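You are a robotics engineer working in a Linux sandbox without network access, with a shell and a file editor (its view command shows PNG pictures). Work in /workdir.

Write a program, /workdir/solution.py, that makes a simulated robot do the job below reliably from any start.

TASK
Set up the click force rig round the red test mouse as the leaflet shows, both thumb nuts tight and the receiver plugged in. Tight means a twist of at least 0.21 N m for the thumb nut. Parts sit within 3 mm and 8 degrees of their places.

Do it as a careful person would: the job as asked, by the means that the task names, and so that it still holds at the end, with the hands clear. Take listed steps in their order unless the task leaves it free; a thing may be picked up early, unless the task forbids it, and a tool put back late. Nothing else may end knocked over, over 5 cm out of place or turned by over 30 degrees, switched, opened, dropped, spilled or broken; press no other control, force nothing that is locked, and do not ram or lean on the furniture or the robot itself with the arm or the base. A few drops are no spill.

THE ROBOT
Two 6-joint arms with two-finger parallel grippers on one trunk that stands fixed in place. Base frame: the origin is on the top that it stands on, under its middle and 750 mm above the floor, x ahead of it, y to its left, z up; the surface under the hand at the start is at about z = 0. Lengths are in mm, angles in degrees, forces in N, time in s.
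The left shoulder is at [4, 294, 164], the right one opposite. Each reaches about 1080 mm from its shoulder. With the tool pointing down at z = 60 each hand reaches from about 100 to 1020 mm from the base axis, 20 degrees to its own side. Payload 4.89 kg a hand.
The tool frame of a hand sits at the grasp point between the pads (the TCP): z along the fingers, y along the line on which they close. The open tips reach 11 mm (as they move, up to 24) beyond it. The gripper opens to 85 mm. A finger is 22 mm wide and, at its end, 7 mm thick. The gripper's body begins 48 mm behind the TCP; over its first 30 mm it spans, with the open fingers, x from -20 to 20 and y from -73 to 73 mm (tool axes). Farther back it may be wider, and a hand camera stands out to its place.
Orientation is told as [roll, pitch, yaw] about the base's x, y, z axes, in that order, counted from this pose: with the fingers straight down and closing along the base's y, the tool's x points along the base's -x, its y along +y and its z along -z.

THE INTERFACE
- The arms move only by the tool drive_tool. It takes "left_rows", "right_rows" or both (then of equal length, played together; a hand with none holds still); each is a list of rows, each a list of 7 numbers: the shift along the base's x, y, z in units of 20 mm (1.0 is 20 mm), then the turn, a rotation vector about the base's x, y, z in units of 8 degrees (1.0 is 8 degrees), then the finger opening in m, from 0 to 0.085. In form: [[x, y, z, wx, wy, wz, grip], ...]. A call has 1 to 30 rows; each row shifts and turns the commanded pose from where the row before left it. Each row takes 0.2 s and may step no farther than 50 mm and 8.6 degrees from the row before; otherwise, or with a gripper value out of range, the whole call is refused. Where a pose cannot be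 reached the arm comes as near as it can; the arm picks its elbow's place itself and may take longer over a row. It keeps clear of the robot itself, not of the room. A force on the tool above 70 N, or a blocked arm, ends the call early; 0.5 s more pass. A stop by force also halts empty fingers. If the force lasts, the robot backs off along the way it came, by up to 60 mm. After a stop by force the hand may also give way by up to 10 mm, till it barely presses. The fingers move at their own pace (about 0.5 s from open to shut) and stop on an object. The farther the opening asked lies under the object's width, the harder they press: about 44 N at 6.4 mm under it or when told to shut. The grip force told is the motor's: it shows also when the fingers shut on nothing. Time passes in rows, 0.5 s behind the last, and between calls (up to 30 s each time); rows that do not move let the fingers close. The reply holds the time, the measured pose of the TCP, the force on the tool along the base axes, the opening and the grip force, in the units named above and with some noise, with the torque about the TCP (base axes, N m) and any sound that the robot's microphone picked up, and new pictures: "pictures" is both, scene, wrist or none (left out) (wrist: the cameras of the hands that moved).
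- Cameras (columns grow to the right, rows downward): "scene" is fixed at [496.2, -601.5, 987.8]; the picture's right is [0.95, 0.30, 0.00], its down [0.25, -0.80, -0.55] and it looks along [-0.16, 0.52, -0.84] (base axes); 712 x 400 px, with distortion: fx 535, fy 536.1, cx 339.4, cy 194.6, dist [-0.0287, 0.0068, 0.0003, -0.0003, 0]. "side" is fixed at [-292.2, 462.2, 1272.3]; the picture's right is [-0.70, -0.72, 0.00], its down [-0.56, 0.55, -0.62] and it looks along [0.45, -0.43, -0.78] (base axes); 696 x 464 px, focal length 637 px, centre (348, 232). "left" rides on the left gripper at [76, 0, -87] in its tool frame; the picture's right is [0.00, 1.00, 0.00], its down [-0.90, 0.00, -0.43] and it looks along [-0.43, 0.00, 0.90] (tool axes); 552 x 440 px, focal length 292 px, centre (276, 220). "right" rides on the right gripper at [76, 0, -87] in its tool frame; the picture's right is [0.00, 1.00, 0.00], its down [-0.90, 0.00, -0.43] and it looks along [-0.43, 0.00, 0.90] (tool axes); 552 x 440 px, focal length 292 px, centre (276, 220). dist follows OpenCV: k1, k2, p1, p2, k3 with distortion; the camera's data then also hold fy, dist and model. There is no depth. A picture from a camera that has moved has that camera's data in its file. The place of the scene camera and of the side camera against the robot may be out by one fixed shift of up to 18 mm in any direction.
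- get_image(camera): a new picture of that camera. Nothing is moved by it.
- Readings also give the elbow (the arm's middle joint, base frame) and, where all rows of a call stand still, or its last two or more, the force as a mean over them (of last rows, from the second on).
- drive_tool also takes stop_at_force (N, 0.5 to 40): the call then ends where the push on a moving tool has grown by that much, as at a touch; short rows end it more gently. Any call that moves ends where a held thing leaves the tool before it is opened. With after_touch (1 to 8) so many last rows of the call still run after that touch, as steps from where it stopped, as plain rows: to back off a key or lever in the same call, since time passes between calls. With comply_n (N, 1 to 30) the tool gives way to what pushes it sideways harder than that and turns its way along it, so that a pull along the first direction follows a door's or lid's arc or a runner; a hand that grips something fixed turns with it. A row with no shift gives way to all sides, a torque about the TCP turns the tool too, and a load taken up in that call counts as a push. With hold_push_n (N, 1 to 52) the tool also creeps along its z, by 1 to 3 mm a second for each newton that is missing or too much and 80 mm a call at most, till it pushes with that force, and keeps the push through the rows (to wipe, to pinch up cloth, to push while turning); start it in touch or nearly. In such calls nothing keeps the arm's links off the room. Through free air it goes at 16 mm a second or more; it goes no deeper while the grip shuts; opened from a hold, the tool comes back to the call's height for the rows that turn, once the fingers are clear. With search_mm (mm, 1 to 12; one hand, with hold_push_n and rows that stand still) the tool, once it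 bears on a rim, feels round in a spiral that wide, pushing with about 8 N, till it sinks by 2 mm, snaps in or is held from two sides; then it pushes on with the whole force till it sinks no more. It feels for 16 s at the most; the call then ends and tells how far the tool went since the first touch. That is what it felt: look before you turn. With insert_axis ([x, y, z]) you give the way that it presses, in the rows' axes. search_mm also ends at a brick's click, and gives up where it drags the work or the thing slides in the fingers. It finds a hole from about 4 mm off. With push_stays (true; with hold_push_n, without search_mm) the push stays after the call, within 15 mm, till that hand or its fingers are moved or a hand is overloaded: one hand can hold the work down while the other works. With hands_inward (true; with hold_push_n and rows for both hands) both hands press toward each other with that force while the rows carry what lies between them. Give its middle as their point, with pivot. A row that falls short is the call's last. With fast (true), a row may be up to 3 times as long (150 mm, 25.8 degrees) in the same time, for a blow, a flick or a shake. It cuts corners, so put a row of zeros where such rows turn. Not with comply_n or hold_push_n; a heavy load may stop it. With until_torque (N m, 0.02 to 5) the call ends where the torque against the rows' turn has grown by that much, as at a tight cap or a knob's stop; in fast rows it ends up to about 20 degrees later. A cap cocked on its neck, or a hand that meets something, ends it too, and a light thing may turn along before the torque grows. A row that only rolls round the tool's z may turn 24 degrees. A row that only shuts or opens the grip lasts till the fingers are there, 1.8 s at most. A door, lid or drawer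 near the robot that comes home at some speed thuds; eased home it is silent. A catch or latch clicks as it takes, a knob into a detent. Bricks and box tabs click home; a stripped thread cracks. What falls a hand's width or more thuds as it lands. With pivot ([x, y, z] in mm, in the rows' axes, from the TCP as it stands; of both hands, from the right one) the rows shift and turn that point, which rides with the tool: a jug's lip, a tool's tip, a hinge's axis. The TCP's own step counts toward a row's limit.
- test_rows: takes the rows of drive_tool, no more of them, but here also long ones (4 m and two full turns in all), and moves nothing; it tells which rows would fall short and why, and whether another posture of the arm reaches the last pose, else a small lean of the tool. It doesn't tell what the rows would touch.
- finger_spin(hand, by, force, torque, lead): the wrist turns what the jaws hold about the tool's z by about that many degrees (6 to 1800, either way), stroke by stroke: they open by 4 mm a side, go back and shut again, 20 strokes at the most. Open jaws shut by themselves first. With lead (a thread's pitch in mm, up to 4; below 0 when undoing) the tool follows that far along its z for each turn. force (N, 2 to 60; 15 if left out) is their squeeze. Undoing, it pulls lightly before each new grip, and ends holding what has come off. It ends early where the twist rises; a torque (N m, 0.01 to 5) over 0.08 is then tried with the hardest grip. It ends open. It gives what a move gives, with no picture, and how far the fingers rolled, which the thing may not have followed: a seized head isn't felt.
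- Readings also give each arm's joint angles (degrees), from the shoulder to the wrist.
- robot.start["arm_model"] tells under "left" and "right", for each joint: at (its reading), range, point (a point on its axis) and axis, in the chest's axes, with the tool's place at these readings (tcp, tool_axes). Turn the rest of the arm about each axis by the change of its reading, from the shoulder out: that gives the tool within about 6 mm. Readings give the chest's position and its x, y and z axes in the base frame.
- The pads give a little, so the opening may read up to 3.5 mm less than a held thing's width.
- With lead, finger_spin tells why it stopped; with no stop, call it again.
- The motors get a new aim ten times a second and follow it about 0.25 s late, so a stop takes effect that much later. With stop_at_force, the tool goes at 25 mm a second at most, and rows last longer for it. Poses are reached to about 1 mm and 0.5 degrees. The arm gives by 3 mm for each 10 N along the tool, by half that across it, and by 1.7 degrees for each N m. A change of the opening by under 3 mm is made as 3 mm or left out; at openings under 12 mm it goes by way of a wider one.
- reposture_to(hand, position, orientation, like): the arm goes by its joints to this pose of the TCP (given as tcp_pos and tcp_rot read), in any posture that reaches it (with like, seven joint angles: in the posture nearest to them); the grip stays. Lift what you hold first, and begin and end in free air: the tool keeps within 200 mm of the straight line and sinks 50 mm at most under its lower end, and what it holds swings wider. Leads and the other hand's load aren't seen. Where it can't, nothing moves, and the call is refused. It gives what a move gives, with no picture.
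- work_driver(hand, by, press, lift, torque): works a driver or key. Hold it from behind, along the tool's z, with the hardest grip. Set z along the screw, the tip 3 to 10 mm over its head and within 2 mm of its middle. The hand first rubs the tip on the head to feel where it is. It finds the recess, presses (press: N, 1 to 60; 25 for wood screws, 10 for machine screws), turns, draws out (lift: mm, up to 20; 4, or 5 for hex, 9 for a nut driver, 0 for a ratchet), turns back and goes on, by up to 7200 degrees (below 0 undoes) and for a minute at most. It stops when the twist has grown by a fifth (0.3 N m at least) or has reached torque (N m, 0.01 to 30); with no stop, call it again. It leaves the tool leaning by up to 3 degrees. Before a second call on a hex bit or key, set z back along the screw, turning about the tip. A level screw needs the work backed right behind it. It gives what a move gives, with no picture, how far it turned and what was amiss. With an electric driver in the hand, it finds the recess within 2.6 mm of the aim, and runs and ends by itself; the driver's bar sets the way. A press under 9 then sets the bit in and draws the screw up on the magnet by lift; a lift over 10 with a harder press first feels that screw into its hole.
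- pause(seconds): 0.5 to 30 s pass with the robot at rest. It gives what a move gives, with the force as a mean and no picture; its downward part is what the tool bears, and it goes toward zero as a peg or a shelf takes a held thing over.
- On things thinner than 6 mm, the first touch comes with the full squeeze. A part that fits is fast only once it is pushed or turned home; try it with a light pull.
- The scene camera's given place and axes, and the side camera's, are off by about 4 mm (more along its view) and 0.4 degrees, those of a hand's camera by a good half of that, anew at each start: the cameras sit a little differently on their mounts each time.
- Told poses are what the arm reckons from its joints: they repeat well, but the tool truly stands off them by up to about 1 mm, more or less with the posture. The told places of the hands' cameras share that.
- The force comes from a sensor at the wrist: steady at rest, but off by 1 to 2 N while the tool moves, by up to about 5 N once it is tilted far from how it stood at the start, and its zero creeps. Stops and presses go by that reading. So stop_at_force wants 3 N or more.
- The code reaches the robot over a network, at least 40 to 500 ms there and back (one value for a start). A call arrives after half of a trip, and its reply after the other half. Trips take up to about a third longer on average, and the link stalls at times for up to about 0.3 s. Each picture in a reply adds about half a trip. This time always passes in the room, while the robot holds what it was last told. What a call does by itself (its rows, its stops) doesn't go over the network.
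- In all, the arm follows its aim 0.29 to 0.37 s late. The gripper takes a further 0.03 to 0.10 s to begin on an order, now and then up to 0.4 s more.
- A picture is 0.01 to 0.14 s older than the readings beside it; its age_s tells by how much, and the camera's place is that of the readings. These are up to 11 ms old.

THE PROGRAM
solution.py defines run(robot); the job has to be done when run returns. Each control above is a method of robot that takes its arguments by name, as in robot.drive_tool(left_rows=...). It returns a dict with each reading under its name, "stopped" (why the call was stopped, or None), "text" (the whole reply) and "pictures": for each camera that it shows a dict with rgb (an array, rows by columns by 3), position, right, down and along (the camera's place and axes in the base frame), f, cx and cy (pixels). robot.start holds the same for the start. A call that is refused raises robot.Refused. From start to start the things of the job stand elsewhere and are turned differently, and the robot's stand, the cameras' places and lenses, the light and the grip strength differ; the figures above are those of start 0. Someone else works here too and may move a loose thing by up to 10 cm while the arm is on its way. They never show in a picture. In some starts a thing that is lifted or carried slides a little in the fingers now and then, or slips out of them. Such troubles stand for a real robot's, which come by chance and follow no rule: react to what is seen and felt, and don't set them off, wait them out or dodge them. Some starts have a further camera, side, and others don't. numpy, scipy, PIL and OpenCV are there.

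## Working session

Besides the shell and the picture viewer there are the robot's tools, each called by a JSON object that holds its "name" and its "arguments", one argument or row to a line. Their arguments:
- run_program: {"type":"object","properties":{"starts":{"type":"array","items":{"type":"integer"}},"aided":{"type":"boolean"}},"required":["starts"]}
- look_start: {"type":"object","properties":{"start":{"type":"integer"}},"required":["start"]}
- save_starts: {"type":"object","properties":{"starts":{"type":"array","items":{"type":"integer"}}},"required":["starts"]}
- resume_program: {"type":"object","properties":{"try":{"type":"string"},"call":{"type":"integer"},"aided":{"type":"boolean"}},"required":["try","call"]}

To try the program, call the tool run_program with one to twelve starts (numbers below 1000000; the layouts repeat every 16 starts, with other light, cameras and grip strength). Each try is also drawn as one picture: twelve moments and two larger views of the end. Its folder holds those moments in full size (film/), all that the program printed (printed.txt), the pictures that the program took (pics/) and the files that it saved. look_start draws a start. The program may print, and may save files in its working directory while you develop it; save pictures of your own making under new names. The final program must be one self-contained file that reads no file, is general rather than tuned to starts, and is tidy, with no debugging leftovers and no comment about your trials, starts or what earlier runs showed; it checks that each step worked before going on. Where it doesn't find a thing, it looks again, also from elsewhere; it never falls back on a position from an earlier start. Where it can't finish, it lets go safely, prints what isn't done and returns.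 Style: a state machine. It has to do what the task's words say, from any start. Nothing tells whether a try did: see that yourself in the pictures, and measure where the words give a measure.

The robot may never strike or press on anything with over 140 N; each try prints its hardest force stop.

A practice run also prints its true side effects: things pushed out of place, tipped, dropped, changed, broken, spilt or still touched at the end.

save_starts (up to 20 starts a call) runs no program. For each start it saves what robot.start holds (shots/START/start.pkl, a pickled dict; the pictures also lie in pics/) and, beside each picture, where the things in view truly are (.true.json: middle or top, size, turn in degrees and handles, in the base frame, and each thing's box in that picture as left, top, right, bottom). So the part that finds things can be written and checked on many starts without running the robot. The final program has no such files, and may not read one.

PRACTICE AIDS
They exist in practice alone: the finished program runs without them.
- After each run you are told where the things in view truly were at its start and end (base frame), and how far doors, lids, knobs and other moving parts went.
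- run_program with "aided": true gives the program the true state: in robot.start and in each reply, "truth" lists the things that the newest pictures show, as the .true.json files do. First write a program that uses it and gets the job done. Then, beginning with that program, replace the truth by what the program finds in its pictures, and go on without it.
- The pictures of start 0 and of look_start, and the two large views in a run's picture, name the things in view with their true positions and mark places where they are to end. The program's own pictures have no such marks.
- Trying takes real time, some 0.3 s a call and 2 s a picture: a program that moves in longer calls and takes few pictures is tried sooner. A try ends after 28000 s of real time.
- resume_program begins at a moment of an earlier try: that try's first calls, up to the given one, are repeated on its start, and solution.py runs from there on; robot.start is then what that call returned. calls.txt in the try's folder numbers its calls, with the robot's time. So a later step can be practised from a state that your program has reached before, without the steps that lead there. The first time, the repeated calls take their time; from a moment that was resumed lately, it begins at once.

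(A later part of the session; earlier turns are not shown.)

```bash
cd /workdir && cat src/50_hand.py src/65_crew.py
```

```text
# ---------------------------------------------------------------------------- one hand

class Hand:
    """Drives one arm, and keeps its commanded pose (aim), its latest readings and what it holds (load, grip)."""
    PARKS = ((50, 350, 340), (25, 420, 400), (0, 460, 420), (75, 350, 340), (-20, 460, 420))  # swing, reach, height

    def __init__(self, robot, side):
        self.robot, self.side, self.other = robot, side, None
        self.linkage = Linkage(robot.start["arm_model"][side], robot.start["chest position"])
        self.outward, self.camera = -self.linkage.sense, Camera()
        self.load, self.grip = None, None
        self.read(robot.start)
        self.aim, self.opening = self.pose, WIDE_OPEN
        self.parks = [shift(self.linkage.foot * (1, 1, 0)) @ turn(Z, self.outward * swing)
                      @ tool_pose((out, -self.outward * Linkage.SIDESTEP, height)) for swing, out, height in self.PARKS]
        self.parked_balls = [self.balls(park) for park in self.parks]
        self.unreachable = []

    def read(self, reply):
        self.reply = reply
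        self.pose = shift(reply[self.side + "_tcp_pos"])
        told = Rotation.from_euler("xyz", reply[self.side + "_tcp_rot"], degrees=True)
        self.pose[:3, :3] = told.as_matrix() @ np.diag([-1.0, 1.0, -1.0])
        self.gap = float(np.clip(reply[self.side + "_finger_gap"], 0, WIDE_OPEN))
        self.force = np.array(reply.get(self.side + "_mean force", reply[self.side + "_force"]), float)
        self.heard = reply.get("text", "").partition("heard:")[2].partition("\n")[0]
        if self.load:
            self.load.pose = self.pose @ self.grip

    def balls(self, pose=None, limbs=("shoulder", "upper", "fore", "wrist", "hand")):
        solved = self.linkage.solve((self.pose if pose is None else pose)[None], self.gap)[1]
        return np.vstack([solved[limb][0] for limb in limbs])

    def line(self, start, end, step=30.0):
        """Poses one row apart, rolling the way round that the last joint allows."""
        tilt = np.cross(start[:3, 2], end[:3, 2])
        tilt = unit(tilt) * np.degrees(np.arctan2(np.linalg.norm(tilt), start[:3, 2] @ end[:3, 2]))
        roll = rotation_between(turn(tilt) @ start, end) @ end[:3, 2]

        def spaced(roll):
            count = int(np.ceil(max(distance(start, end) / step, np.hypot(np.linalg.norm(tilt), roll) / 8.3, 1)))
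            poses = np.array([turn(tilt, k / count) @ start @ turn(Z, roll * k / count) for k in range(count + 1)])
            poses[:, :3, 3] = np.linspace(start[:3, 3], end[:3, 3], count + 1)
            return poses

        poses = spaced(roll)
        last_joint = np.unwrap(self.linkage.solve(poses, 0)[0][:, 5], period=360)
        surplus = 360 * np.round(last_joint[-1] / 360)
        return list((spaced(roll - self.linkage.sense * surplus) if surplus else poses)[1:])

    def rows(self, poses):
        return {self.side + "_rows": [[*((end[:3, 3] - start[:3, 3]) / 20).tolist(),
                                       *(rotation_between(start, end) / 8).tolist(), self.opening / 1000]
                                      for start, end in zip([self.aim, *poses], poses)]}

    def drive(self, poses, look=False, **options):
        """Plays the poses as rows; returns False where the arm ended before the last."""
        for first in range(0, len(poses), 30):
            batch = poses[first:first + 30]
            if look and first + 30 >= len(poses):
                options["pictures"] = "wrist"
            self.read(self.robot.drive_tool(**self.rows(batch), **options))
            if self.reply["stopped"] or "out of reach" in self.reply["text"]:
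                self.aim = self.pose
                return False
            self.aim = batch[-1]
        return True

    def follow(self, poses):
        if not self.drive(poses):
            raise Trouble(f"the {self.side} arm stopped on its way: {self.reply['stopped'] or 'out of reach'}")

    def move(self, pose, step=30.0):
        self.follow(self.line(self.aim, pose, step))

    def settle(self, pose):
        """Moves to the pose, and takes out what the arm stays off it; it moves by whole mm and half degrees only."""
        self.move(pose)
        for _ in range(2):
            short, askew = (pose - self.pose)[:3, 3], rotation_between(self.pose, pose)
            short, askew = np.round(short) * (np.abs(short) > 0.6), np.round(2 * askew) / 2 * (np.abs(askew) > 0.35)
            if short.any() or askew.any():
                self.aim = shift(pose[:3, 3] - short) @ turn(-askew) @ shift(-pose[:3, 3]) @ pose
                self.move(pose)

    def snapped(self, pose):
        """The aim, whole mm from the present one, that brings the tool nearest to the pose."""
        return shift((self.aim - pose)[:3, 3] + np.round((pose - self.pose)[:3, 3])) @ pose

    def trim(self, pose, point):
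        """Picks the whole-mm steps that bring a point of the tool's frame, along the closing line, to where the pose has it."""
        steps, closing = np.mgrid[-1:2, -1:2, 0:1].reshape(3, -1).T, pose[:3, 1]
        for _ in range(3):
            left = apply(pose - self.pose, point) - steps
            best = (np.abs(left @ closing) + 0.1 * (left ** 2).sum(axis=1) + 0.1 * steps.any(axis=1)).argmin()
            if steps[best].any():
                self.move(shift(steps[best]) @ self.aim)

    def feel(self, pose, force, step=1.5):
        """Creeps toward the pose; returns whether something stopped the hand."""
        return not self.drive(self.line(self.aim, pose, step), stop_at_force=force)

    def press(self, force):
        """Pushes the load straight down, feeling round for its way if it bears on a rim."""
        self.drive([self.aim] * 4, hold_push_n=force, search_mm=3, insert_axis=[0, 0, -1])
        self.aim = self.pose

    def spin(self, **arguments):
        """Turns what is between the fingers; returns why that stopped early, if it did."""
        self.read(self.robot.finger_spin(hand=self.side, **arguments))
        self.aim, self.opening = self.pose, self.gap
        return self.reply["stopped"] or ""

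    def set_fingers(self, opening):
        self.opening = float(np.clip(opening, 0, WIDE_OPEN))
        self.drive([self.aim] * 2)

    def pinch(self, opening):
        """Like set_fingers, but slowly enough not to knock over what is balanced between the fingers."""
        rows = [[0.0] * 6 + [gap / 1000] for gap in np.linspace(self.opening, opening, int(abs(self.opening - opening) / 3) + 1)[1:]]
        self.opening = opening
        self.read(self.robot.drive_tool(**{self.side + "_rows": rows + rows[-1:]}))

    def look(self):
        picture = self.robot.get_image(camera=self.side)["pictures"][self.side]
        balls = np.vstack([self.balls(limbs=("shoulder", "upper", "fore")), self.other.balls(), MAST_POLE])
        view = View(picture, self.camera, self.pose[:3, 3], self.gap, balls)
        if self.load:
            self.load.pose = view.tool @ self.grip
        return view


# ---------------------------------------------------------------------------- keeping clear

def extents(poses, boxes):
    """Lowest and highest corners, poses by boxes, of the upright boxes round the boxes that each pose carries."""
    middles = np.einsum("nij,bj->nbi", poses[:, :3, :3], boxes.mean(axis=1)) + poses[:, None, :3, 3]
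    halves = np.einsum("nij,bj->nbi", np.abs(poses[:, :3, :3]), (boxes[:, 1] - boxes[:, 0]) / 2)
    return middles - halves, middles + halves


def lowest(poses, boxes):
    return extents(poses, boxes)[0][..., 2].min(axis=1)


def least_distance(points, poses, boxes, limit):
    """For each pose, how near the points come to the boxes that it carries, up to the limit."""
    def between(points, lows, highs):
        low, high = lows.reshape(-1, 3).min(axis=0) - limit, highs.reshape(-1, 3).max(axis=0) + limit
        for axis in (2, 1, 0):
            points = points[(points[:, axis] > low[axis]) & (points[:, axis] < high[axis])]
        return points

    least = np.full(len(poses), float(limit))
    for first in range(0, len(poses), 6):
        batch = slice(first, first + 6)
        lows, highs = extents(poses[batch], boxes)
        around = between(points, lows, highs)
        for index, (low, high) in enumerate(boxes if len(around) else ()):
            near = between(around, lows[:, index], highs[:, index])
            if len(near):
                local = (near - poses[batch, None, :3, 3]) @ poses[batch, :3, :3]
                over = np.maximum(np.abs(local - (low + high) / 2) - (high - low) / 2, 0)
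                least[batch] = np.minimum(least[batch], np.sqrt(np.einsum("npi,npi->np", over, over).min(axis=1)))
    return least


class Space:
    """Tells how much room an arm has among the things as they are now, and finds ways through them."""
    BERTH, CRUISE = 14.0, 52.0

    def __init__(self, scene, leave_out=None):
        self.leaflet = scene.fittings.get("leaflet")
        self.skin = np.vstack([apply(thing.pose, thing.shape.skin) for thing in scene.things if thing is not leave_out])
        self.tall = cKDTree(self.skin[self.skin[:, 2] > 45][::5])

    def arm_room(self, hand, poses, gap, others):
        """For each pose, the room to spare: to the arm's limits, itself and tall things, then to each other arm pose."""
        joints, limbs = hand.linkage.solve(poses, gap)
        low, high = hand.linkage.limits.T
        body, arm, tip, whole = (np.concatenate([limbs[name] for name in names], axis=1) for names in (
            ("shoulder", "upper"), ("fore", "wrist"), ("wrist", "hand"), ("upper", "fore", "wrist", "hand")))
        room = [4 * np.minimum(joints - low - 6, high - joints - 6).min(axis=1), 4 * (joints[:, 2] - 22),
                4 * (68 - np.abs(joints[:, 4] - 90)), ball_gap(tip, body) - 43, ball_gap(limbs["hand"], limbs["fore"]) - 10,
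                ball_gap(whole, MAST_POLE) - 22, (arm[..., 2] - arm[..., 3]).min(axis=1) - 60,
                (self.tall.query(arm[..., :3], distance_upper_bound=90)[0] - arm[..., 3]).min(axis=1) - 12]
        if self.leaflet:
            room.append(BENCH_DEPTH - (apply(inverse(self.leaflet.pose), tip[..., :3])[..., 0] + tip[..., 3]).max(axis=1))
        return np.array([np.min(room, axis=0)] + [ball_gap(whole, balls) - 40 for balls in others])

    def finger_room(self, poses, width, opening):
        """For each pose, how near the hand comes to other things while it comes down and shuts."""
        boxes = hand_boxes(opening)
        skin = self.skin[self.skin[:, 2] > lowest(poses, hand_boxes(width)).min() - 1.2]
        room = [least_distance(skin, poses, hand_boxes(width)[:4], 10.0), lowest(poses, boxes[4:]) - 4,
                least_distance(self.skin, poses, boxes[-4:], 14.0) - 4]
        return np.min(room + [least_distance(skin, raised(poses, lift), boxes, 10.0) for lift in (0, 28, 56)], axis=0)

    def travel_room(self, hand, poses):
        """The room to spare for moving at speed: well off all things, and higher than any loose part stands."""
        poses = np.array(poses)
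        room = list(self.arm_room(hand, poses, hand.gap, [hand.other.balls()]))
        moving = [(poses, hand_boxes(hand.gap))] + ([(poses @ hand.grip, hand.load.shape.boxes)] if hand.load else [])
        for carriers, boxes in moving:
            room += [least_distance(self.skin, carriers, boxes, self.BERTH) - self.BERTH, lowest(carriers, boxes) - self.CRUISE]
        return np.array(room)

    def waypoints(self, hand, start, goal):
        """Poses that a way might lead through: over its ends, and scattered between them."""
        random, floor = np.random.default_rng(0), max(start[2, 3], goal[2, 3])
        poses = [raised(pose, floor + lift - pose[2, 3]) for pose in (start, goal) for lift in (1, 25, 50, 85, 130, 200)]
        for spread in np.geomspace(25, 200, 70):
            share = random.choice([0, 1, random.random()])
            point = start[:3, 3] * (1 - share) + goal[:3, 3] * share + random.normal(0, spread, 3)
            point = np.clip(point, (120, -620, min(start[2, 3], goal[2, 3])), (620, 620, 420))
            like = start if random.random() > share else goal
            poses.append(shift(point - like[:3, 3]) @ like if random.random() < 0.7
                         else tool_pose(point, hand.linkage.easy_yaw(point) + random.uniform(-120, 120)))
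        return np.array(poses)

    def route(self, hand, goal):
        """The rows of a low and short way to the goal that nowhere has less room than its ends, or None."""
        ends = self.travel_room(hand, [hand.aim, goal])
        if ends[:2, 1].min() < -6 or ends[2, 1] < 0.5 - self.BERTH:
            return None
        needed = np.minimum(ends.min(axis=1, keepdims=True), 0) - 0.4
        direct = hand.line(hand.aim, goal)
        if (self.travel_room(hand, direct) >= needed).all():
            return direct
        nodes = self.waypoints(hand, hand.aim, goal)
        nodes = np.array([hand.aim, goal, *nodes[(self.travel_room(hand, nodes) >= needed).all(axis=0)]])
        points, rolls = nodes[:, :3, 3], hand.linkage.solve(nodes, hand.gap)[0][:, 5]
        costs = np.linalg.norm((points[:, None] - points) * (1, 1, 2), axis=2) + 0.5 * np.abs(rolls[:, None] - rolls) + 15
        legs = {}
        while len(legs) < 250:
            before, way = dijkstra(costs, indices=0, return_predecessors=True)[1], [1]
            while way[0] > 0:
                way.insert(0, before[way[0]])
            if way[0] < 0:
                break
            for leg in zip(way, way[1:]):
                if leg not in legs:
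                    legs[leg] = hand.line(*nodes[list(leg)])
                    blocked = (self.travel_room(hand, legs[leg]) < needed).any(axis=0)
                    if blocked.any():
                        costs += 40 * (costs > 0) * passes_near(points, legs[leg][blocked.argmax()][:3, 3], 25)
                        costs[leg] = 0
                        break
            else:
                return [pose for leg in zip(way, way[1:]) for pose in legs[leg]]
        return None


def passes_near(points, spot, radius):
    """For each pair of points, whether the line between them passes within the radius of the spot."""
    lines, offsets = points - points[:, None], (spot - points)[:, None]
    share = np.clip((lines * offsets).sum(axis=2) / ((lines ** 2).sum(axis=2) + 1e-9), 0, 1)
    return np.linalg.norm(offsets - share[..., None] * lines, axis=2) < radius


# ---------------------------------------------------------------------------- both arms together

class Arms:
    """Moves the two hands about the scene without touching anything, and looks with their cameras."""

    def __init__(self, robot, scene):
        self.scene, self.hands = scene, [Hand(robot, side) for side in ("left", "right")]
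        self.hands[0].other, self.hands[1].other = self.hands[::-1]

    def go(self, hand, goal):
        """Moves the hand along a clear way; returns False where there is none."""
        poses = [goal] if np.allclose(hand.aim, goal) else Space(self.scene).route(hand, goal)
        if poses:
            hand.follow(poses)
        return bool(poses)

    def rest(self, hand):
        return np.allclose(hand.aim, hand.parks[0]) or self.go(hand, hand.parks[0])

    def rest_both(self):
        for hand in self.hands * 2:
            self.rest(hand)

    def reach(self, hand, goal, *later):
        """Like go, but first parks the other arm if it is in the way of the goal or of the later poses."""
        other = hand.other
        own, stay, *room = Space(self.scene).arm_room(hand, np.array([goal, *later]), hand.gap,
                                                      [other.balls(), *other.parked_balls]).min(axis=1)
        if own < -6:
            return False
        if stay > (0 if other.aim[2, 3] > 300 else 150) and self.go(hand, goal):
            return True
        for index in np.argsort(-np.minimum(room, 30), kind="stable"):
            if room[index] > 0:
                parked = self.go(other, other.parks[index]) or (self.rest(hand) and self.go(other, other.parks[index]))
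                if parked and self.go(hand, goal):
                    return True
        return False

    def hover(self, spot, tool, turned=0.0):
        """Brings a hand into the tool pose, given from the spot, at any yaw; returns that hand, or None."""
        for hand in sorted(self.hands, key=lambda hand: np.linalg.norm(hand.aim[:3, 3] - spot)):
            for yaw in hand.linkage.easy_yaw(spot) + turned + np.array([0, 60, -60, 120, -120, 180]):
                if self.reach(hand, upright(spot, yaw) @ tool):
                    return hand
        return None

    def look_at(self, spot, height, turned=0.0):
        """A view of the spot from above, in a list; an empty one where no hand gets there."""
        hand = self.hover(spot * (1, 1, 0), tool_pose((60, 0, height), 0, 10), turned)
        return [hand.look()] if hand else []

    def look_from(self, hand, poses):
        return [hand.look() for pose in poses if self.go(hand, pose)]

    def look_twice(self, hand):
        """Two views from near the hand's pose, which together tell depth."""
        middle, views = hand.aim, []
        for pose in (middle @ shift(0, -28, 0), middle @ shift(0, 28, 0), middle, raised(middle, 30)):
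            if len(views) < 2:
                views += self.look_from(hand, [pose])
        return views

    def look_round(self, hand, attempt=0):
        """Views of the hand's half of the bench, from other places at each attempt."""
        side, swerve = hand.outward, 25 * np.sin(2.4 * attempt)
        self.rest(hand.other)
        return self.look_from(hand, [tool_pose((x - abs(swerve), side * y + swerve, 260), side * yaw + swerve, 10)
                                     for x, y, yaw in ((330, 470, 90), (330, 260, 90), (150, 110, 0), (340, 40, 0))])

    def calibrate(self, hand):
        """Learns how the hand's camera sits, and with that the plate's pose; returns the views taken."""
        plate = self.scene.fittings["plate"]
        self.rest(hand.other)
        yaws = hand.linkage.easy_yaw(plate.centre) + np.array([-135, -45, 45, 135])
        views = self.look_from(hand, [upright(plate.pose[:3, 3], yaw) @ tool_pose((40, 0, height))
                                      for yaw, height in zip(yaws, (150, 120, 150, 120))])
        if len(views) < 2:
            raise Trouble(f"the {hand.side} hand does not get over the base plate")
        for _ in range(2):
            hand.camera.mount_error, pose, misfit = calibrated_mount(plate, views)
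            plate.pose = upright(pose[:3, 3], heading(pose[:3, 0]))
            for view in views:
                view.mask_robot()
        note(self, 'calib', hand.side, len(views), hand.camera.mount_error, pose[:3, 3], round(misfit, 2))  # DEV
        return views


# ---------------------------------------------------------------------------- close looks

def rig_in(scene, views):
    """The rig's pose as these views have it: the arm's readings are off by a little, differently in each posture."""
    plate = scene.fittings["plate"]
    landmarks = [thing for thing in scene.built if thing.kind in ("pin", "nut")]
    found = fit(plate, views, sliding(X, Y, Z) + turning(plate, Z), 1.5, scene.things, riders=landmarks)
    note(None, ' rig', found.pose[:3, 3] - plate.pose[:3, 3], rotation_between(plate.pose, found.pose)[2], found.score, found.edges)  # DEV
    if found.score < 0.2:
        raise Trouble("the base plate does not show where it was")
    return found.pose


def by_its_spigot(plunger, views, others):
    """The pose of a standing plunger, with its lean taken from where its spigot shows."""
    spigot = Thing("spigot", shift(apply(plunger.pose, COLLAR_TOP * Z) - COLLAR_TOP * Z))
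    length = spigot.shape.height - COLLAR_TOP
    leans = [np.r_[way / 2, np.degrees(np.cross(Z, way)) / length] for way in (X, Y)]
    spigot.pose = fit(spigot, views, leans, 8, others).pose
    return fit(spigot, views, leans + sliding(X, Y, Z / 4), 0, others, stiffness=1.0).pose


def part_on(seat, step, scene, views):
    """The step's part as it shows on its seat, on the way down to it or keeled over on it; or None."""
    others, best = [thing for thing in scene.things if thing is not step.part], None
    guesses = [seat] + [raised(seat, lift) for lift in np.arange(step.depth, 2, -4.5)]
    if step.delicate:
        pivot = (60 - step.seat[2, 3]) * Z
        guesses += [seat @ shift(pivot - 2 * Z) @ turn(axis, 12) @ shift(-pivot) for axis in circle(1, count=8)]
    for guess in guesses:
        thing = Thing(step.kind, guess)
        tilts = turning(thing, X, Y)
        spins = turning(thing, Z) if PARTS[step.kind].symmetry else []
        for freedoms, reach in ((tilts + sliding(Z) if step.kind == "plunger" else sliding(X, Y, Z / 2), 4),
                                (sliding(X, Y, Z) + tilts + spins, 0), (sliding(X, Y, Z) + tilts + spins, 0)):
            found = fit(thing, views, freedoms, reach, others, stiffness=2.0)
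            thing.pose = found.pose
        painted = max(view.painted_share(thing, others) for view in views)
        thing.score = found.score * painted * min(1.0, found.edges / 40) - (0.0 if guess is seat else 0.1)
        if (thing.pose - seat)[2, 3] < (-6.5 if step.kind == "weight" else -4):
            thing.score = 0.0
        if best is None or thing.score > best.score:
            best = thing
        if best.score > 0.6:
            break
    if step.kind == "plunger":
        best.pose = by_its_spigot(best, views, others)
    note(None, ' on', step.kind, best.centre - apply(seat, best.shape.centre), best.tilt, best.score)  # DEV
    return best if best.score > 0.42 else None


def sits(part, seat):
    """Whether the part is in its place. Only a weight has the play to be just outside it, so it gets a margin."""
    off = part.centre - apply(seat, part.shape.centre)
    askew = np.linalg.norm(rotation_between(seat, part.pose)) if PARTS[part.kind].symmetry else part.tilt
    return np.hypot(*off[:2]) < (2.6 if part.kind == "weight" else 3) and abs(off[2]) < 3 and askew < 8


def grip_in(hand, views):
    """The load's pose in the tool frame as the views have it; the known one unless another fits clearly better."""
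    tool = views[-1].tool
    views = [view.moved_with_hand(views[-1]) for view in views]
    load = Thing(hand.load.kind, tool @ hand.grip)
    across, closing, along = tool[:3, :3].T
    slack = sliding(across, closing, along) + turning(load, across, closing, along)
    scores = {}
    for name, freedoms, reach, handicap in (("still", [], 0, 0.0), ("sunk", sliding(Z), 12, 0.12),
                                            ("swung", sliding(Z) + turning(load, closing), 10, 0.18),
                                            ("moved", sliding(across, along) + turning(load, closing), 7, 0.22)):
        pose = fit(load, views, freedoms, reach).pose if freedoms else load.pose
        scores[name] = fit(Thing(load.kind, pose), views, slack, 0, stiffness=150).score - handicap, pose
    best = max(scores, key=lambda name: scores[name][0])
    note(None, ' held', best, np.array([score for score, _ in scores.values()]), (inverse(tool) @ scores[best][1] - hand.grip)[:3, 3], rotation_between(load.pose, scores[best][1]) @ closing)  # DEV
    return hand.grip if best == "still" else inverse(tool) @ scores[best][1]
```

```bash
cd /workdir && cat src/60_planning.py
```

```text
# ---------------------------------------------------------------------------- planning

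NUT_TORQUE, THREAD_PITCH = 0.3, 1.25  # N m, with a margin over the 0.21 asked for; mm
# How far downhill of its guide a plunger's tip stands, and by how many degrees the plunger leans that way.
AS_SET_IN, AS_TRUED, AS_WEIGHTED = (-1.1, 4.0), (0.55, 0.9), (0.55, 1.2)
NEED_FASTENING = ("receiver", "nut", "plunger")
ON_SHOW = ("mouse", "receiver", "bridge", "nut", "weight")  # in the finished rig


@dataclass(eq=False)
class Step:
    """One part's place in the rig's frame, how far it slides down to get there, and the step whose part guides it."""
    name: str
    kind: str
    seat: np.ndarray
    depth: float
    guide: "Step" = None
    short: float = 0.0  # how far above its seat the hand's way down ends
    offset: tuple = (0, 0, 0)  # of a bush's hole from its seat, since the bridge has play on its posts
    part: Thing = None  # stands in the scene for what is on the seat
    touched: bool = False  # a part may have got onto the seat
    fastened: bool = False
    done: bool = False
    failures: float = 0.0

    @property
    def delicate(self):
        return self.kind in ("plunger", "weight")

    @property
    def side(self):
        return np.sign(self.seat[1, 3])

    def reopen(self):
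        self.done, self.failures, self.fastened = False, self.failures + 1.5 * self.done, self.fastened and not self.delicate

    def leaning(self, tip_offset, degrees):
        """The seat of a plunger or its weight; they are top-heavy, and slide off the button unless they lean downhill."""
        bush, height = self.guide if self.kind == "plunger" else self.guide.guide, self.seat[2, 3] - BUTTON_TOP
        downhill = apply(turn(Z, self.side * DOWNHILL), X)
        tip = shift(bush.offset + tip_offset * downhill - height * Z) @ self.seat
        return tip @ turn(np.cross(Z, downhill), degrees) @ shift(height * Z)


def leaflet_steps():
    steps = [Step(f"locating pin {n}", "pin", shift(*at, PLATE_TOP - 9), 9) for n, at in enumerate(PIN_HOLES, 1)]
    steps += [Step("receiver", "receiver", shift(*SOCKET, SOCKET_TOP - 11), 11),
              Step("mouse", "mouse", shift(-2.7, 0, PLATE_TOP), 19)]
    steps += [Step(f"spacer {n}", "spacer", shift(*at, PLATE_TOP), POST_TOP - PLATE_TOP) for n, at in enumerate(POSTS, 1)]
    bridge = Step("bridge", "bridge", upright((25, 0, 54), 90), POST_TOP - 54)
    steps.append(bridge)
    steps += [Step(f"thumb nut {n}", "nut", shift(*at, 66), POST_TOP - 66, short=8.6) for n, at in enumerate(POSTS, 1)]
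    guides = [bridge, bridge]
    for kind, z, depth, short in (("bush", 55, 11, 0), ("plunger", BUTTON_TOP, 35, 1.5), ("weight", 84, 25, 0.9)):
        guides = [Step(f"{kind} {n + 1}", kind, shift(*GUIDES[n], z), depth, guides[n], short) for n in range(2)]
        steps += guides
    return steps


def same_poses(kind, pose):
    """The poses that a part in this pose cannot be told from, as far as they have its y axis about level."""
    part, middle = PARTS[kind], shift(SHAPES[kind].centre)
    poses = [pose]
    if part.reversible:
        poses = [option for option in (pose, pose @ middle @ turn(Y, 180) @ inverse(middle)) if option[2, 2] > -0.3]
    if part.symmetry or abs(pose[2, 2]) > 0.999:
        return [option @ turn(Z, spin) for option in poses for spin in np.arange(0, 360, part.symmetry or 15)]
    return [option @ turn(Z, heading(option[2]) + spin) for option in poses for spin in (0, 180)]


def by_attitude(kind, poses, costs):
    """The poses and all that look the same, with their costs, in groups that have the same side of the part up."""
    groups = {}
    for pose, cost in zip(poses, costs):
        for option in same_poses(kind, pose):
            groups.setdefault(tuple(option[2, :3].round(2)), []).append((option, cost))
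    return [tuple(np.array(column) for column in zip(*group)) for group in groups.values()]


def attitude_in_hand(hold, up, lean):
    """How a part is turned in the tool frame if it is taken with this lean while this side of it is up."""
    across = unit(np.cross(up, hold.closing))
    attitude = np.eye(4)
    attitude[:3, :3] = across, hold.closing, np.cross(across, hold.closing)
    return turn(Y, -lean) @ attitude


def grip_for(kind, hold, attitude, floors):
    """The part's pose in the tool frame that keeps the pads above the floors, and how much of the hold they then cover."""
    tip, face = tip_reach(hold.width), apply(attitude, hold.face)
    corners = rectangle(11, hold.width / 2 + 7, tip)
    offsets = np.mgrid[-16:16.1:0.5, 0:1, 5:35:0.5].reshape(3, -1).T - face.mean(axis=0)
    for up, height in floors + hold.floors:
        in_hand = apply(attitude, up)
        offsets = offsets[(corners @ in_hand).min() - offsets @ in_hand - (SHAPES[kind].points @ up).min() >= height]
    if not len(offsets):
        return None, 0.0
    x, _, z = np.moveaxis(face + offsets[:, None], -1, 0)
    held = np.clip(np.minimum(11 - np.abs(x), tip - z), 0, 1).mean(axis=1)
    best = (held - 0.002 * np.abs(x.mean(axis=1)) + 0.001 * z.mean(axis=1)).argmax()
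    return shift(offsets[best]) @ attitude, held[best]


@dataclass
class Stance:
    """A pose of the tool at a part, the opening of its fingers there, and how awkward that is."""
    pose: np.ndarray
    opening: float
    cost: float


@dataclass
class Plan:
    """How to take a part and where to put it: on its seat, or on the bench to be taken anew."""
    hand: Hand
    thing: Thing
    hold: Hold
    grip: np.ndarray
    pick: Stance
    put: Stance
    seats: bool
    cost: float
    tries: int = 0


class Planner:
    """Chooses the hand, the grip and the tool's poses for one loose part."""
    LEANS = (0, 15, -15, 30, -30, 36, -35, 41, -40, 45, 50)
    HOVER, CLEARANCE = 58.0, 1.6

    def __init__(self, scene, hands, thing):
        self.scene, self.hands, self.thing = scene, hands, thing
        self.part, self.space = PARTS[thing.kind], Space(scene, leave_out=thing)

    def arm_costs(self, hand, poses, width):
        room = np.minimum(*(self.space.arm_room(hand, raised(poses, lift), width, hand.other.parked_balls)
                            for lift in (0, self.HOVER)))
        room = np.minimum(room[0], room[1:].max(axis=0))
        for pose in hand.unreachable:
            room[np.abs((poses - pose) / (0.3, 0.3, 0.3, 25)).max(axis=(1, 2)) < 1] = -1
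        roll = hand.linkage.solve(poses, width)[0][:, 5]
        change = np.minimum(np.abs(poses - hand.aim)[:, :3, :3].max(axis=(1, 2)), 0.3)
        return np.where(room > 0, 2 * np.exp(-np.abs(room) / 12), np.inf) + (roll / 200) ** 2 + change

    def stances(self, poses, width, margins, hands, extra=0.0):
        """For each hand, a stance for each of these poses; the fingers open by the first margin that has room."""
        arm_costs = {hand: self.arm_costs(hand, poses, width) + extra for hand in hands}
        costs, openings = np.full(len(poses), np.inf), np.zeros(len(poses))
        for margin in margins:
            tight, opening = 0.5 * (margins[0] - margin), min(width + 2 * margin, WIDE_OPEN)
            open_to_question = np.isfinite(np.min(list(arm_costs.values()), axis=0)) & (costs > tight + 0.5)
            if open_to_question.any():
                room = self.space.finger_room(poses[open_to_question], width, opening)
                trial = np.full(len(poses), np.inf)
                trial[open_to_question] = np.where(room > 0.7, 12 / (1 + np.abs(room)) - 12 / 11, np.inf) + tight
                openings[trial < costs], costs = opening, np.minimum(costs, trial)
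        return {hand: [Stance(*values) for values in zip(poses, openings, costs + arm_costs[hand])] for hand in hands}

    def best_stances(self, *arguments):
        best = {hand: min(stances, key=lambda stance: stance.cost) for hand, stances in self.stances(*arguments).items()}
        return {hand: stance for hand, stance in best.items() if np.isfinite(stance.cost)}

    def plan_for(self, goals, costs, clearance, seats):
        """The best way to bring the part into one of the goal poses with one grip, or None."""
        kind, options, best = self.thing.kind, [], None
        for hold, (starts, _), ends, lean in itertools.product(
                self.part.holds, by_attitude(kind, [self.thing.pose], [0.0]),
                by_attitude(kind, goals, costs), self.LEANS):
            if max(abs(poses[0, 2, :3] @ hold.closing) for poses in (starts, ends[0])) < 0.4 and not (seats and hold.penalty):
                attitude = attitude_in_hand(hold, starts[0, 2, :3], lean)
                put_lean = heading(apply(attitude, ends[0][0, 2, :3])[::-2] * (-1, 1))
                if abs(put_lean) < 1 if seats and kind == "nut" else -46 < put_lean < 56:
                    cost = 0.07 * max(abs(lean), abs(put_lean)) + 0.03 * max(-lean, 0) + hold.penalty
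                    options.append((cost, hold, attitude, starts, ends))
        for cost, hold, attitude, starts, (ends, end_costs) in sorted(options, key=lambda option: option[0]):
            lower = None
            for height in (self.CLEARANCE, 8, PLATE_TOP + 2, RACK_TOP + 2):
                grip, held = grip_for(kind, hold, attitude, ((starts[0, 2, :3], height), (ends[0, 2, :3], clearance)))
                if held < 0.22 or (best and best.cost < cost + 5 * (1 - held) + 1):
                    break
                if np.array_equal(grip, lower):
                    continue
                lower = grip
                picks = self.best_stances(starts @ inverse(grip), hold.width, (7, 4.5, 2.5), self.hands)
                puts = picks and self.best_stances(raised(ends @ inverse(grip), max(1 - clearance, 0)), hold.width,
                                                   (5, 3.5), list(picks), end_costs)
                for hand, put in puts.items():
                    total = cost + 5 * (1 - held) + picks[hand].cost + put.cost + distance(hand.aim, picks[hand].pose) / 800
                    if best is None or total < best.cost:
                        best = Plan(hand, self.thing, hold, grip, picks[hand], put, seats, total)
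        return best

    def free_spots(self):
        """A few places on the bench, far from all things and from each other, with a cost for each."""
        plate, feet = self.scene.fittings["plate"], [hand.linkage.foot + circle(150) for hand in self.hands]
        spots = apply(plate.pose, np.mgrid[-220:180:20, -380:400:20, 0:1].reshape(3, -1).T)
        spots = spots[spots[:, 0] > 110]
        room = cKDTree(np.vstack([self.space.skin, *feet])[:, :2]).query(spots[:, :2])[0] - self.thing.shape.radius
        merit = np.minimum(room, 70) - 0.08 * np.linalg.norm(spots - plate.centre, axis=1)
        chosen = []
        for index in np.argsort(-merit):
            if room[index] > 12 and len(chosen) < 8 and all(np.linalg.norm(spots[index] - spot) > 70 for spot, _ in chosen):
                chosen.append((spots[index], (merit.max() - merit[index]) / 25))
        return chosen

    def set_down_plan(self, tilt):
        """The best way to set the part down at this tilt where it is easy to take again, if lying from its top end."""
        places = list(itertools.product(self.free_spots(), range(0, 360, 30) if tilt or self.part.symmetry else [0]))
        again = np.array([upright(spot, yaw) @ (tool_pose((25, 0, 28), 0, 45) if tilt else tool_pose((0, 0, 28)))
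                          for (spot, _), yaw in places])
        costs = np.min([[stance.cost for stance in stances]
                        for stances in self.stances(again, 20.0, (7,), self.hands).values()], axis=0)
        costs += [cost for (_, cost), _ in places]
        goals = np.array([resting_pose(self.thing.kind, turn(Y, tilt), yaw, spot) for (spot, _), yaw in places])
        clearance = -3.0 if self.thing.tilt > 135 > tilt else self.CLEARANCE
        return self.plan_for(goals[np.isfinite(costs)], costs[np.isfinite(costs)] - costs.min(), clearance, False)

    def drag_plan(self, plan, seat):
        """The plan, changed to the shortest free slide over the bench after which the part can be lifted; or None."""
        thing, there = self.thing, copy.copy(self)
        obstacles = np.vstack([self.space.skin] + [circle(FOOT_RADIUS, 6, hand.linkage.foot, 90) for hand in self.hands])
        for far, way, spin in itertools.product(range(40, 200, 20), circle(1, count=16), (0, 20, -20, 40, -40)):
            moves = np.array([upright(thing.centre + share * far * way, share * spin) @ shift(-thing.centre)
                              for share in np.linspace(0, 1, 12)])
            there.thing, tools = Thing(thing.kind, moves[-1] @ thing.pose), moves @ plan.pick.pose
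            if distance(there.thing.pose, seat) + thing.shape.radius > self.scene.work_radius:
                continue
            room = least_distance(obstacles, moves @ thing.pose, thing.shape.boxes, 12)
            if room.min() > min(room[0], 8) - 0.5 and room[-1] > 11:
                stances = self.stances(tools, plan.hold.width, (5,), [plan.hand])[plan.hand]
                if all(np.isfinite(stance.cost) for stance in stances) and there.plan_to_seat(seat):
                    return replace(plan, put=stances[-1])
        return None

    def plan_to_seat(self, seat):
        return self.plan_for([seat], [0.0], self.part.sunk + self.CLEARANCE, True)

    def plan(self, seat):
        """Straight to the seat if that can be done, else to the bench: nearer to upright, or just to a freer place."""
        plan = self.plan_to_seat(seat)
        resting = min(self.part.tilts, key=lambda tilt: abs(tilt - self.thing.tilt))
        for tilt in dict.fromkeys([90 if resting == 180 else self.part.tilts[0], resting]):
            plan = plan or self.set_down_plan(tilt)
        return self.drag_plan(plan, seat) if plan and not plan.hold.bears else plan

    def replan(self, plan, seat):
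        """The plan for the grip as it is now: to the seat if one is given and has room, else to the bench; or None."""
        hand, attitude = plan.hand, (plan.put if 0 in self.part.tilts else plan.pick).pose @ plan.grip
        places = list(itertools.product(self.free_spots(), range(0, 360, 30)))
        choices = [(False, [resting_pose(self.thing.kind, attitude, yaw, spot) for (spot, _), yaw in places],
                    np.array([cost for (_, cost), _ in places]))]
        on_axis = hand.grip[2, 2] < -0.998 and np.linalg.norm(hand.grip[:2, 3]) < 2.5
        if seat is not None and (on_axis or self.thing.kind != "nut"):
            choices.insert(0, (True, same_poses(self.thing.kind, seat), 0.0))
        for seats, goals, costs in choices:
            for put in self.best_stances(np.array(goals) @ inverse(hand.grip), plan.hold.width, (5, 3.5), [hand], costs).values():
                return replace(plan, grip=hand.grip, put=put, seats=seats, tries=plan.tries * seats,
                               pick=replace(plan.pick, pose=plan.pick.pose @ plan.grip @ inverse(hand.grip)))
        return None
```

```bash
cd /workdir && grep -n -B12 -A8 "stopped on its way" runs/025_start21/notes.txt | cut -c1-220; grep -n -B6 -A3 "stopped on its way" runs/019_start21/notes.txt | cut -c1-220; sed -n 1,60p runs/025_start19/notes.txt >/dev/null; grep -n "mouse" runs/025_start19/notes.txt | head -20 | cut -c1-200
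```

```text
94-159  search [ 0.08  1.04 -5.56] [0.11 0.41 5.37] the left tool went since the first touch: [-0.4, 1.6, -3.5] stopped in row 4 (left hand): it sank and bears again, or is held from two sides
95-159 lower
96-160  down False [ 0.1  -0.3   5.44] [-0.8 -0.5  0.3]
97-160 plug_in
98-161  plug [ 1.7  -0.8   0.14] [-1.81  0.65  9.16] the left tool went since the first touch: [1.6, -0.5, -5.4] heard: snap stopped in row 4 (left hand): it sank and bears again, or is held from two sides
99-161 release
100-163 verify
101-167  rig [ 0.11 -0.17 -0.36] 0.0 0.67 871
102-167  on receiver [ 0.15 -0.25 -0.71] 0.42 0.84
103-167 choose
104-167 mouse approach
105-167  plan left [424.98 117.13  16.  ] [424.98 117.13  28.5 ] [ 0.   0.  28.5] True 1.11 70.0
106:168 TROUBLE the left arm stopped on its way: stopped in row 13 (left hand): the force on the tool passed its limit at 103 N (the readings are from after the stop); the commanded pose is now the measured one
107-168 recover
108-172 choose
109-172 mouse approach
110-172  plan left [424.98 117.13  16.  ] [424.98 117.13  28.5 ] [ 0.   0.  28.5] True 0.93 70.0
111-174  seen [0.13 0.05 0.  ] 0.69 0.0
112-174 grasp
113-179  shut 55.9 56 [-0.41  0.02  0.3 ] [-0.82 -0.63 -0.18] 23.6
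114-180  grip [-0.07 -0.    0.53] 0.65 149
100-155 verify
101-159  rig [ 0.06 -0.11 -0.45] 0.01 0.63 928
102-159  on receiver [ 0.23 -0.38 -0.86] 0.96 0.84
103-159 choose
104-159 mouse approach
105-159  plan left [425.06 117.33  16.  ] [425.06 117.33  28.5 ] [ 0.   0.  28.5] True 1.11 70.0
106:160 TROUBLE the left arm stopped on its way: stopped in row 13 (left hand): the force on the tool passed its limit at 76 N (the readings are from after the stop); the commanded pose is now the measured one
107-160 recover
108-164 choose
109-164 mouse approach
105:162 mouse approach
115:174 mouse approach
127:189  on mouse [ 1.62 -0.84  0.83] 0.47 0.04
129:194  on mouse [0.41 0.36 0.44] 0.24 0.02
131:199  on mouse [ 1.64 -1.1   0.75] 0.62 0.02
137:389  on mouse [ 0.09 -1.45 -0.38] 0.2 0.03
139:394  on mouse [3.04 0.39 0.51] 0.36 0.05
141:399  on mouse [ 0.29 -2.25  0.34] 0.24 0.03
```

```bash
cd /workdir && cat dev.py && cat src/20_body.py && cat ed.py
```

```text
import pickle,re,glob,collections,time,sys,json
for _f in sorted(glob.glob('/workdir/src/*.py')):exec(compile(open(_f).read(),_f,'exec'))
from mont import mont
np.set_printoptions(suppress=True,linewidth=200,precision=2)
_S0=pickle.load(open('/workdir/shots/0/start.pkl','rb'))
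LK={s:Linkage(_S0['arm_model'][s],_S0['chest position']) for s in ('left','right')}
def pose_of(d,side):
    P=shift(d[side+'_tcp_pos']);P[:3,:3]=Rotation.from_euler('xyz',d[side+'_tcp_rot'],degrees=True).as_matrix()@np.diag([-1.,1,-1]);return P
FH=Camera
def views_of(path,H=None):
    H=H or {'left':Camera(),'right':Camera()};out=[]
    for d in pickle.load(open(path,'rb')):
        for c,p in d['pictures'].items():
            balls=[b[0] for s in LK for n,b in LK[s].solve(pose_of(d,s)[None],d[s+'_finger_gap'])[1].items() if s!=c or n not in('hand','wrist')]
            v=View(p,H[c],d[c+'_tcp_pos'],d[c+'_finger_gap'],np.vstack(balls));v.side=c;v.d=d;out.append(v)
    return out
def bgr(v):
    im=v.image-6;return np.ascontiguousarray(np.clip(im*120/np.median(im[:250]),0,255).astype(np.uint8)[:,:,::-1])
def overlay(v,things,others=(),crop=None,s=4,size=None):
    im=bgr(v);im[v.clear==0]=im[v.clear==0]*np.array([1,1,.8])+np.array([0,0,40])
    if crop is None:x0,y0,w,h=0,0,552,440
    else:
        c=v.project(crop[0]);r=int(crop[1]*v.scale(crop[0]));x0,y0,w,h=int(c[0])-r,int(c[1])-r,2*r,2*r
        if size:s=size/w
    M=np.array([[s,0,(-x0+.5)*s-.5],[0,s,(-y0+.5)*s-.5]],float);im=cv2.warpAffine(im,M,(int(round(w*s)),int(round(h*s))),flags=cv2.INTER_CUBIC)
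    for t in things:
        if t.kind=='mast':continue
        o=Outline(t,v,[x for x in others if x is not t])
        for p in o.pixels@M[:,:2].T+M[:,2]:cv2.circle(im,(int(p[0]*16),int(p[1]*16)),12,(0,255,0),-1,cv2.LINE_AA,4)
    im=np.ascontiguousarray(im[::-1,::-1])
    if crop is None:
        for t in things:
            p=v.project(t.centre)@M[:,:2].T+M[:,2]
            if np.abs(p).max()<3000:cv2.putText(im,'%s %.2f'%(t.kind[:4],t.score),(int(im.shape[1]-p[0])+8,int(im.shape[0]-p[1])-8),0,.4,(0,255,255))
    return im
def fitdims(kind,build,p0,items,free,iters=(4,3,2,1.5,1,1),prior=0.3):
    """items: list of (Thing,[views],others)"""
    p=np.array(p0,float);sk=Piece.skin;Piece.skin=lambda s:s.points
    for tol in iters:
        SHAPES[kind]=build(p);data=[];sc=[]
        for th,vs,oth in items:
            f=fit(th,vs,free(th),tol if tol>1 else 0,oth);th.pose=f.pose;sc.append(f.score);D=[]
            for v in vs:
                o=Outline(th,v,oth)
                if len(o.points)<8:continue
                off,st=o.scan(3*tol);pull=st*np.exp(-.5*(off/tol)**2);e=o.pixels+o.normals*off[np.arange(len(pull)),pull.argmax(1),None]
                D.append((v,o,e,pull.max(1)))
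            data.append(D)
        def res(q):
            SHAPES[kind]=build(q);R=[]
            for (th,vs,oth),D in zip(items,data):
                r=[];J=[]
                for v,o,e,w in D:
                    n=Outline(th,v,oth);d,j=cKDTree(np.c_[n.pixels,n.normals*3]).query(np.c_[o.pixels,o.normals*3])
                    r.append(((e-n.pixels[j])*n.normals[j]).sum(1)*w);J.append(o.slopes(np.array(free(th)),th.centre)*w[:,None])
                if not r:continue
                r=np.concatenate(r);J=np.vstack(J);R.append(r-J@np.linalg.lstsq(J,r,rcond=1e-3)[0])
            return np.concatenate(R)
        r0=res(p);Jm=np.array([np.clip((res(p+.1*e)-res(p-.1*e))/.2,-6,6) for e in np.eye(len(p))]).T
        p=p-np.linalg.solve(Jm.T@Jm+prior*10*np.eye(len(p)),Jm.T@r0)
    SHAPES[kind]=build(p);Piece.skin=sk;print(kind,p.round(2).tolist(),'score',np.mean(sc).round(2),'rms',r0.std().round(3));return p
KIND={'locating pin':'pin','red test mouse':'mouse','guide bridge':'bridge','spacer':'spacer','guide bush':'bush','plunger':'plunger','ring weight':'weight','thumb nut':'nut','red receiver':'receiver'}
def truths(views):
    out=[]
    for v in views:
        for t in v.d.get('truth',[]):
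            if not any(o['name']==t['name'] and np.linalg.norm(np.subtract(o['centre'],t['centre']))<4 for o in out):out.append(t)
    return out
def load_log(d):
    L=pickle.load(open(d+'/log.pkl','rb'));fs=collections.defaultdict(list)
    for f in sorted(glob.glob(d+'/pics/*.png'),key=lambda f:int(f.split('/')[-1].split('_')[0])):fs[f.split('_')[-1][:-4]].append(f)
    for n,kw,e in L:
        for c,p in e['pictures'].items():p['file']=fs[c].pop(0)
    return L
def with_rgb(e):
    e=dict(e);e['pictures']={c:dict(p,rgb=cv2.imread(p['file'])[:,:,::-1].copy()) for c,p in e['pictures'].items()};return e
class End(BaseException):pass
class Replay:
    class Refused(Exception):pass
    def __init__(s,d,stop=None):s.L=load_log(d);s.start=with_rgb(s.L[0][2]);s.n=0;s.stop=stop
    def __getattr__(s,name):
        def call(**kw):
            s.n+=1
            if s.n>=len(s.L) or s.L[s.n][0]!=name or s.n==s.stop:raise End(s.n)
            return with_rgb(s.L[s.n][2])
        return call
def tail(e):return e['text'].split('chest axes')[-1].split('\n',1)[-1] if '\n' in e['text'].split('chest axes')[-1] else ''
def show_log(L,a=0,b=None):
    for i,(n,kw,e) in list(enumerate(L))[a:b]:
        side=kw.get('hand') or kw.get('camera') or ('left' if 'left_rows' in kw else 'right');r=kw.get(side+'_rows')
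        print(i,n[:6],side[0],'' if r is None else (len(r),(np.sum(r,0)[:3]*20).round(1).tolist(),round(r[-1][6]*1000,1)),{k:v for k,v in kw.items() if 'rows' not in k and k not in('hand','camera')} or '',*[e.get(side+k,'') for k in ('_tcp_pos','_tcp_rot','_force','_finger_gap','_finger_force')],e.get('stopped') or '',tail(e)[:400])
class Fake:
    start=_S0
def job_of(d):
    D=pickle.load(open(d+'/scene.pkl','rb'));job=Job(Fake())
    job.scene.fittings={k:Thing(k,p,s) for k,p,s in D['fittings']};job.scene.loose=[Thing(*t) for t in D['loose']];job.scene.built=[Thing(*t) for t in D['built']]
    for h in job.arms.hands:h.aim,h.pose,h.gap=D['hands'][h.side][:3];h.camera=Camera(*D['cams'][h.side])
    return job
def lean_of(T):return round(np.degrees(np.arctan2(T[2,0],-T[2,2])))
def yaw_of(T):return round(heading(T[:3,1])-90)
def topview(job,c,r=130,size=400,tools=()):
    im=np.full((size,size,3),200,np.uint8);k=size/2/r
    def px(P):return np.c_[size/2-(P[:,1]-c[1])*k,size/2-(P[:,0]-c[0])*k].astype(np.int32)
    for t in job.scene.things:
        for p in t.shape.pieces:cv2.polylines(im,[cv2.convexHull(px(apply(t.pose,p.points)))],True,(0,0,0))
        cv2.putText(im,t.kind[:3],tuple(px(t.centre[None])[0].tolist()),0,.4,(200,0,0))
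    for T,g in tools:
        for b in hand_boxes(g):cv2.polylines(im,[cv2.convexHull(px(apply(T,box_corners(*b))))],True,(0,0,255))
    return im
def view_at(L,i,cams):
    n,kw,e=L[i];c=kw['camera'];d=[x[2] for x in L[:i] if 'left_tcp_pos' in x[2]][-1]
    v=View(with_rgb(e)['pictures'][c],Camera(*[np.array(x).tolist() if k else x for k,x in enumerate(cams[c])]),d[c+'_tcp_pos'],d[c+'_finger_gap']);v.side=c;return v
def crop(v,c,r,size=300,things=()):return overlay(v,things,things,(np.array(c,float),r),size=size)
def run_of(d):
    d='/workdir/runs/'+d;return load_log(d),pickle.load(open(d+'/scene.pkl','rb'))['cams']
def note(*a):pass
def said(h):return ''
def full_view(L,i,cams):
    n,kw,e=L[i];c=kw['camera'];d=[x[2] for x in L[:i] if 'left_tcp_pos' in x[2]][-1]
    balls=[b[0] for s in LK for n,b in LK[s].solve(pose_of(d,s)[None],d[s+'_finger_gap'])[1].items() if s!=c or n not in('hand','wrist')]
    v=View(with_rgb(e)['pictures'][c],Camera(*[np.array(x).tolist() if k else x for k,x in enumerate(cams[c])]),d[c+'_tcp_pos'],d[c+'_finger_gap'],np.vstack(balls+[MAST_POLE]));v.side=c;v.d=e;v.i=i;return v
def survey_views(d,n=46):
    L,C=run_of(d);return [full_view(L,i,C) for i in [i for i in range(min(len(L),n+1)) if L[i][0]=='get_image'][:18]],L
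def scene_at(d,n=None):
    D=pickle.load(open(f'/workdir/runs/{d}/snap.pkl','rb'))[n] if n else pickle.load(open(f'/workdir/runs/{d}/scene.pkl','rb'));sc=Scene()
    sc.fittings={k:Thing(k,p,s) for k,p,s in D['fittings']};sc.loose=[Thing(*t) for t in D['loose']];sc.built=[Thing(*t) for t in D['built']];return sc
def layout(n):
    D=pickle.load(open(f'/workdir/scenes/{n}.pkl','rb'));job=Job(Fake())
    job.scene.fittings={k:Thing(k,p,s) for k,p,s in D['fittings']};job.scene.loose=[Thing(*t) for t in D['loose']]
    for h in job.arms.hands:h.aim=h.pose=h.parks[0]
    return job
# ---------------------------------------------------------------------------- the robot's body

CAMERA_MOUNT = shift(75.7, 0, -87.3) @ turn(Y, -25.55) @ turn(Z, 90)
WIDE_OPEN = 85.0
FOOT_RADIUS = 85.0  # of the flange that an arm stands on


def tip_reach(gap):
    """How far the finger tips, which swing on links, reach beyond the TCP."""
    return float(np.sqrt(57.15 ** 2 - (gap / 2 - 5.6) ** 2)) - 32.75


def hand_boxes(gap):
    """The hand as boxes in the tool frame; the first two are the pads."""
    tip, half = tip_reach(gap), gap / 2
    finger = [(11, half, half + 7.5, tip - 38, tip),
              (8, half, half + 14, tip - 38, tip - 8),
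              (13.5, half, half + 22, tip - 56, tip - 38),
              (13.5, half, max(half + 31, 44), -58, tip - 45),
              (20, min(half, 22), half + 16, -60, tip - 58),
              (14, 0, max(half + 31, 66), -98, -56)]
    boxes = []
    for half_x, inner, outer, back, front in finger:
        boxes += [[(-half_x, inner, back), (half_x, outer, front)], [(-half_x, -outer, back), (half_x, -inner, front)]]
    boxes += [[(-32, -42, -85), (32, 42, -56)], [(-40, -42, -150), (40, 42, -80)],
              [(-64, -17, -118), (-30, 17, -64)], [(30, -17, -128), (104, 17, -80)]]
    return np.array(boxes, float)


def beads(start, end, radius, count):
    """Balls (x, y, z, radius) in a row, for a batch of poses."""
    share = np.linspace(0, 1, count)[:, None]
    centres = start[..., None, :] * (1 - share) + end[..., None, :] * share
    return np.concatenate([centres, np.full(centres.shape[:-1] + (1,), float(radius))], axis=-1)


def ball_gap(first, second):
    """The least gap between two sets of balls, for each pose of the batch."""
    a, b = first[..., :3], np.swapaxes(second[..., :3], -1, -2)
    apart = np.sqrt(np.abs((a * a).sum(-1, keepdims=True) + (b * b).sum(-2, keepdims=True) - 2 * a @ b))
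    return (apart - first[..., :, None, 3] - second[..., None, :, 3]).min(axis=(-1, -2))


MAST_POLE = beads(np.array([-15.0, 0.0, 110.0]), np.array([-140.0, 0.0, 760.0]), 24, 22)


class Linkage:
    """An arm's kinematics in its working posture, elbow up and wrist ahead."""
    UPPER, FORE, SIDESTEP, WRIST, TOOL = 425.0, 392.0, 134.0, 100.0, 242.0

    def __init__(self, model, chest):
        self.foot = np.add(chest, model["point"][0])
        self.sense = float(np.sign(model["axis"][0][2]))
        self.limits = np.delete(np.array(model["range"]), 2, axis=0)

    def easy_yaw(self, point):
        """The yaw of a tool pointing down at this point that leaves the last joint in the middle of its range."""
        flat = (point - self.foot)[:2]
        return heading(flat) - self.sense * np.degrees(np.arcsin(min(self.SIDESTEP / np.linalg.norm(flat), 1.0)))

    def solve(self, poses, gap):
        """Joint angles and the balls that fill each limb, for a batch of tool poses."""
        tcp, across, closing, along = (poses[:, :3, k] for k in (3, 0, 1, 2))
        knuckle = tcp - self.TOOL * along
        flat = knuckle - self.foot
        radius = np.maximum(np.hypot(flat[:, 0], flat[:, 1]), self.SIDESTEP)
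        swing = np.arctan2(flat[:, 1], flat[:, 0]) - self.sense * np.arcsin(self.SIDESTEP / radius)
        ahead = np.c_[np.cos(swing), np.sin(swing), 0 * swing]
        aside = self.sense * np.cross(Z, ahead)
        wrist_axis = self.sense * unit(np.cross(along, aside))
        wrist = knuckle - self.WRIST * wrist_axis
        out, up = ((wrist - self.foot) * ahead).sum(1), wrist[:, 2] - self.foot[2]
        cosine = (out ** 2 + up ** 2 - self.UPPER ** 2 - self.FORE ** 2) / (2 * self.UPPER * self.FORE)
        bend = np.arccos(np.clip(cosine, -1, 1))
        lift = np.arctan2(out, up) - np.arctan2(self.FORE * np.sin(bend), self.UPPER + self.FORE * np.cos(bend))
        nod = lift + bend + np.arctan2(wrist_axis[:, 2], (wrist_axis * ahead).sum(1))
        cant = np.arccos(np.clip((along * aside).sum(1), -1, 1))
        roll = self.sense * np.arctan2((wrist_axis * closing).sum(1), -(wrist_axis * across).sum(1))
        joints = np.degrees(np.c_[self.sense * swing, lift, bend, nod, cant, roll])

        foot = self.foot + 0 * tcp
        elbow = foot + self.UPPER * (np.sin(lift)[:, None] * ahead + np.cos(lift)[:, None] * Z)
        spread = (gap / 2 + 8) * closing
        limbs = {
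            "shoulder": [beads(foot - 130 * Z, foot + 20 * Z, 62, 5), beads(foot + 40 * aside, foot + 158 * aside, 60, 4)],
            "upper": [beads(foot + 138 * aside, elbow + 138 * aside, 50, 11),
                      beads(elbow + 27 * aside, elbow + 147 * aside, 56, 3)],
            "fore": [beads(elbow + 7 * aside, wrist - 127 * aside, 40, 11)],
            "wrist": [beads(wrist - 147 * aside, wrist, 40, 5), beads(wrist - 10 * wrist_axis, knuckle, 40, 4),
                      beads(knuckle - 20 * along, knuckle + 80 * along, 40, 4)],
            "hand": [beads(tcp - 140 * along, tcp - 90 * along, 42, 3),
                     beads(tcp - 105 * along + 84 * across, tcp - 90 * along - 46 * across, 26, 2),
                     beads(tcp - 72 * along - 46 * closing, tcp - 72 * along + 46 * closing, 26, 2),
                     beads(tcp - 32 * along + spread + 8 * closing, tcp + 10 * along + spread, 15, 3),
                     beads(tcp - 32 * along - spread - 8 * closing, tcp + 10 * along - spread, 15, 3)],
        }
        return joints, {name: np.concatenate(rows, axis=1) for name, rows in limbs.items()}


import glob
def sub(*pairs):
    for old,new in zip(pairs[::2],pairs[1::2]):
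        hits=[f for f in sorted(glob.glob('/workdir/src/*.py')) if old in open(f).read()]
        assert len(hits)==1 and open(hits[0]).read().count(old)==1,(len(hits),old)
        s=open(hits[0]).read().replace(old,new);open(hits[0],'w').write(s)
def between(a,b,new):
    hits=[f for f in sorted(glob.glob('/workdir/src/*.py')) if a in open(f).read()];assert len(hits)==1,(hits,a)
    s=open(hits[0]).read();assert s.count(a)==1,a;i=s.index(a);j=len(s) if b is None else s.index(b,i+1);open(hits[0],'w').write(s[:i]+new+s[j:])
```

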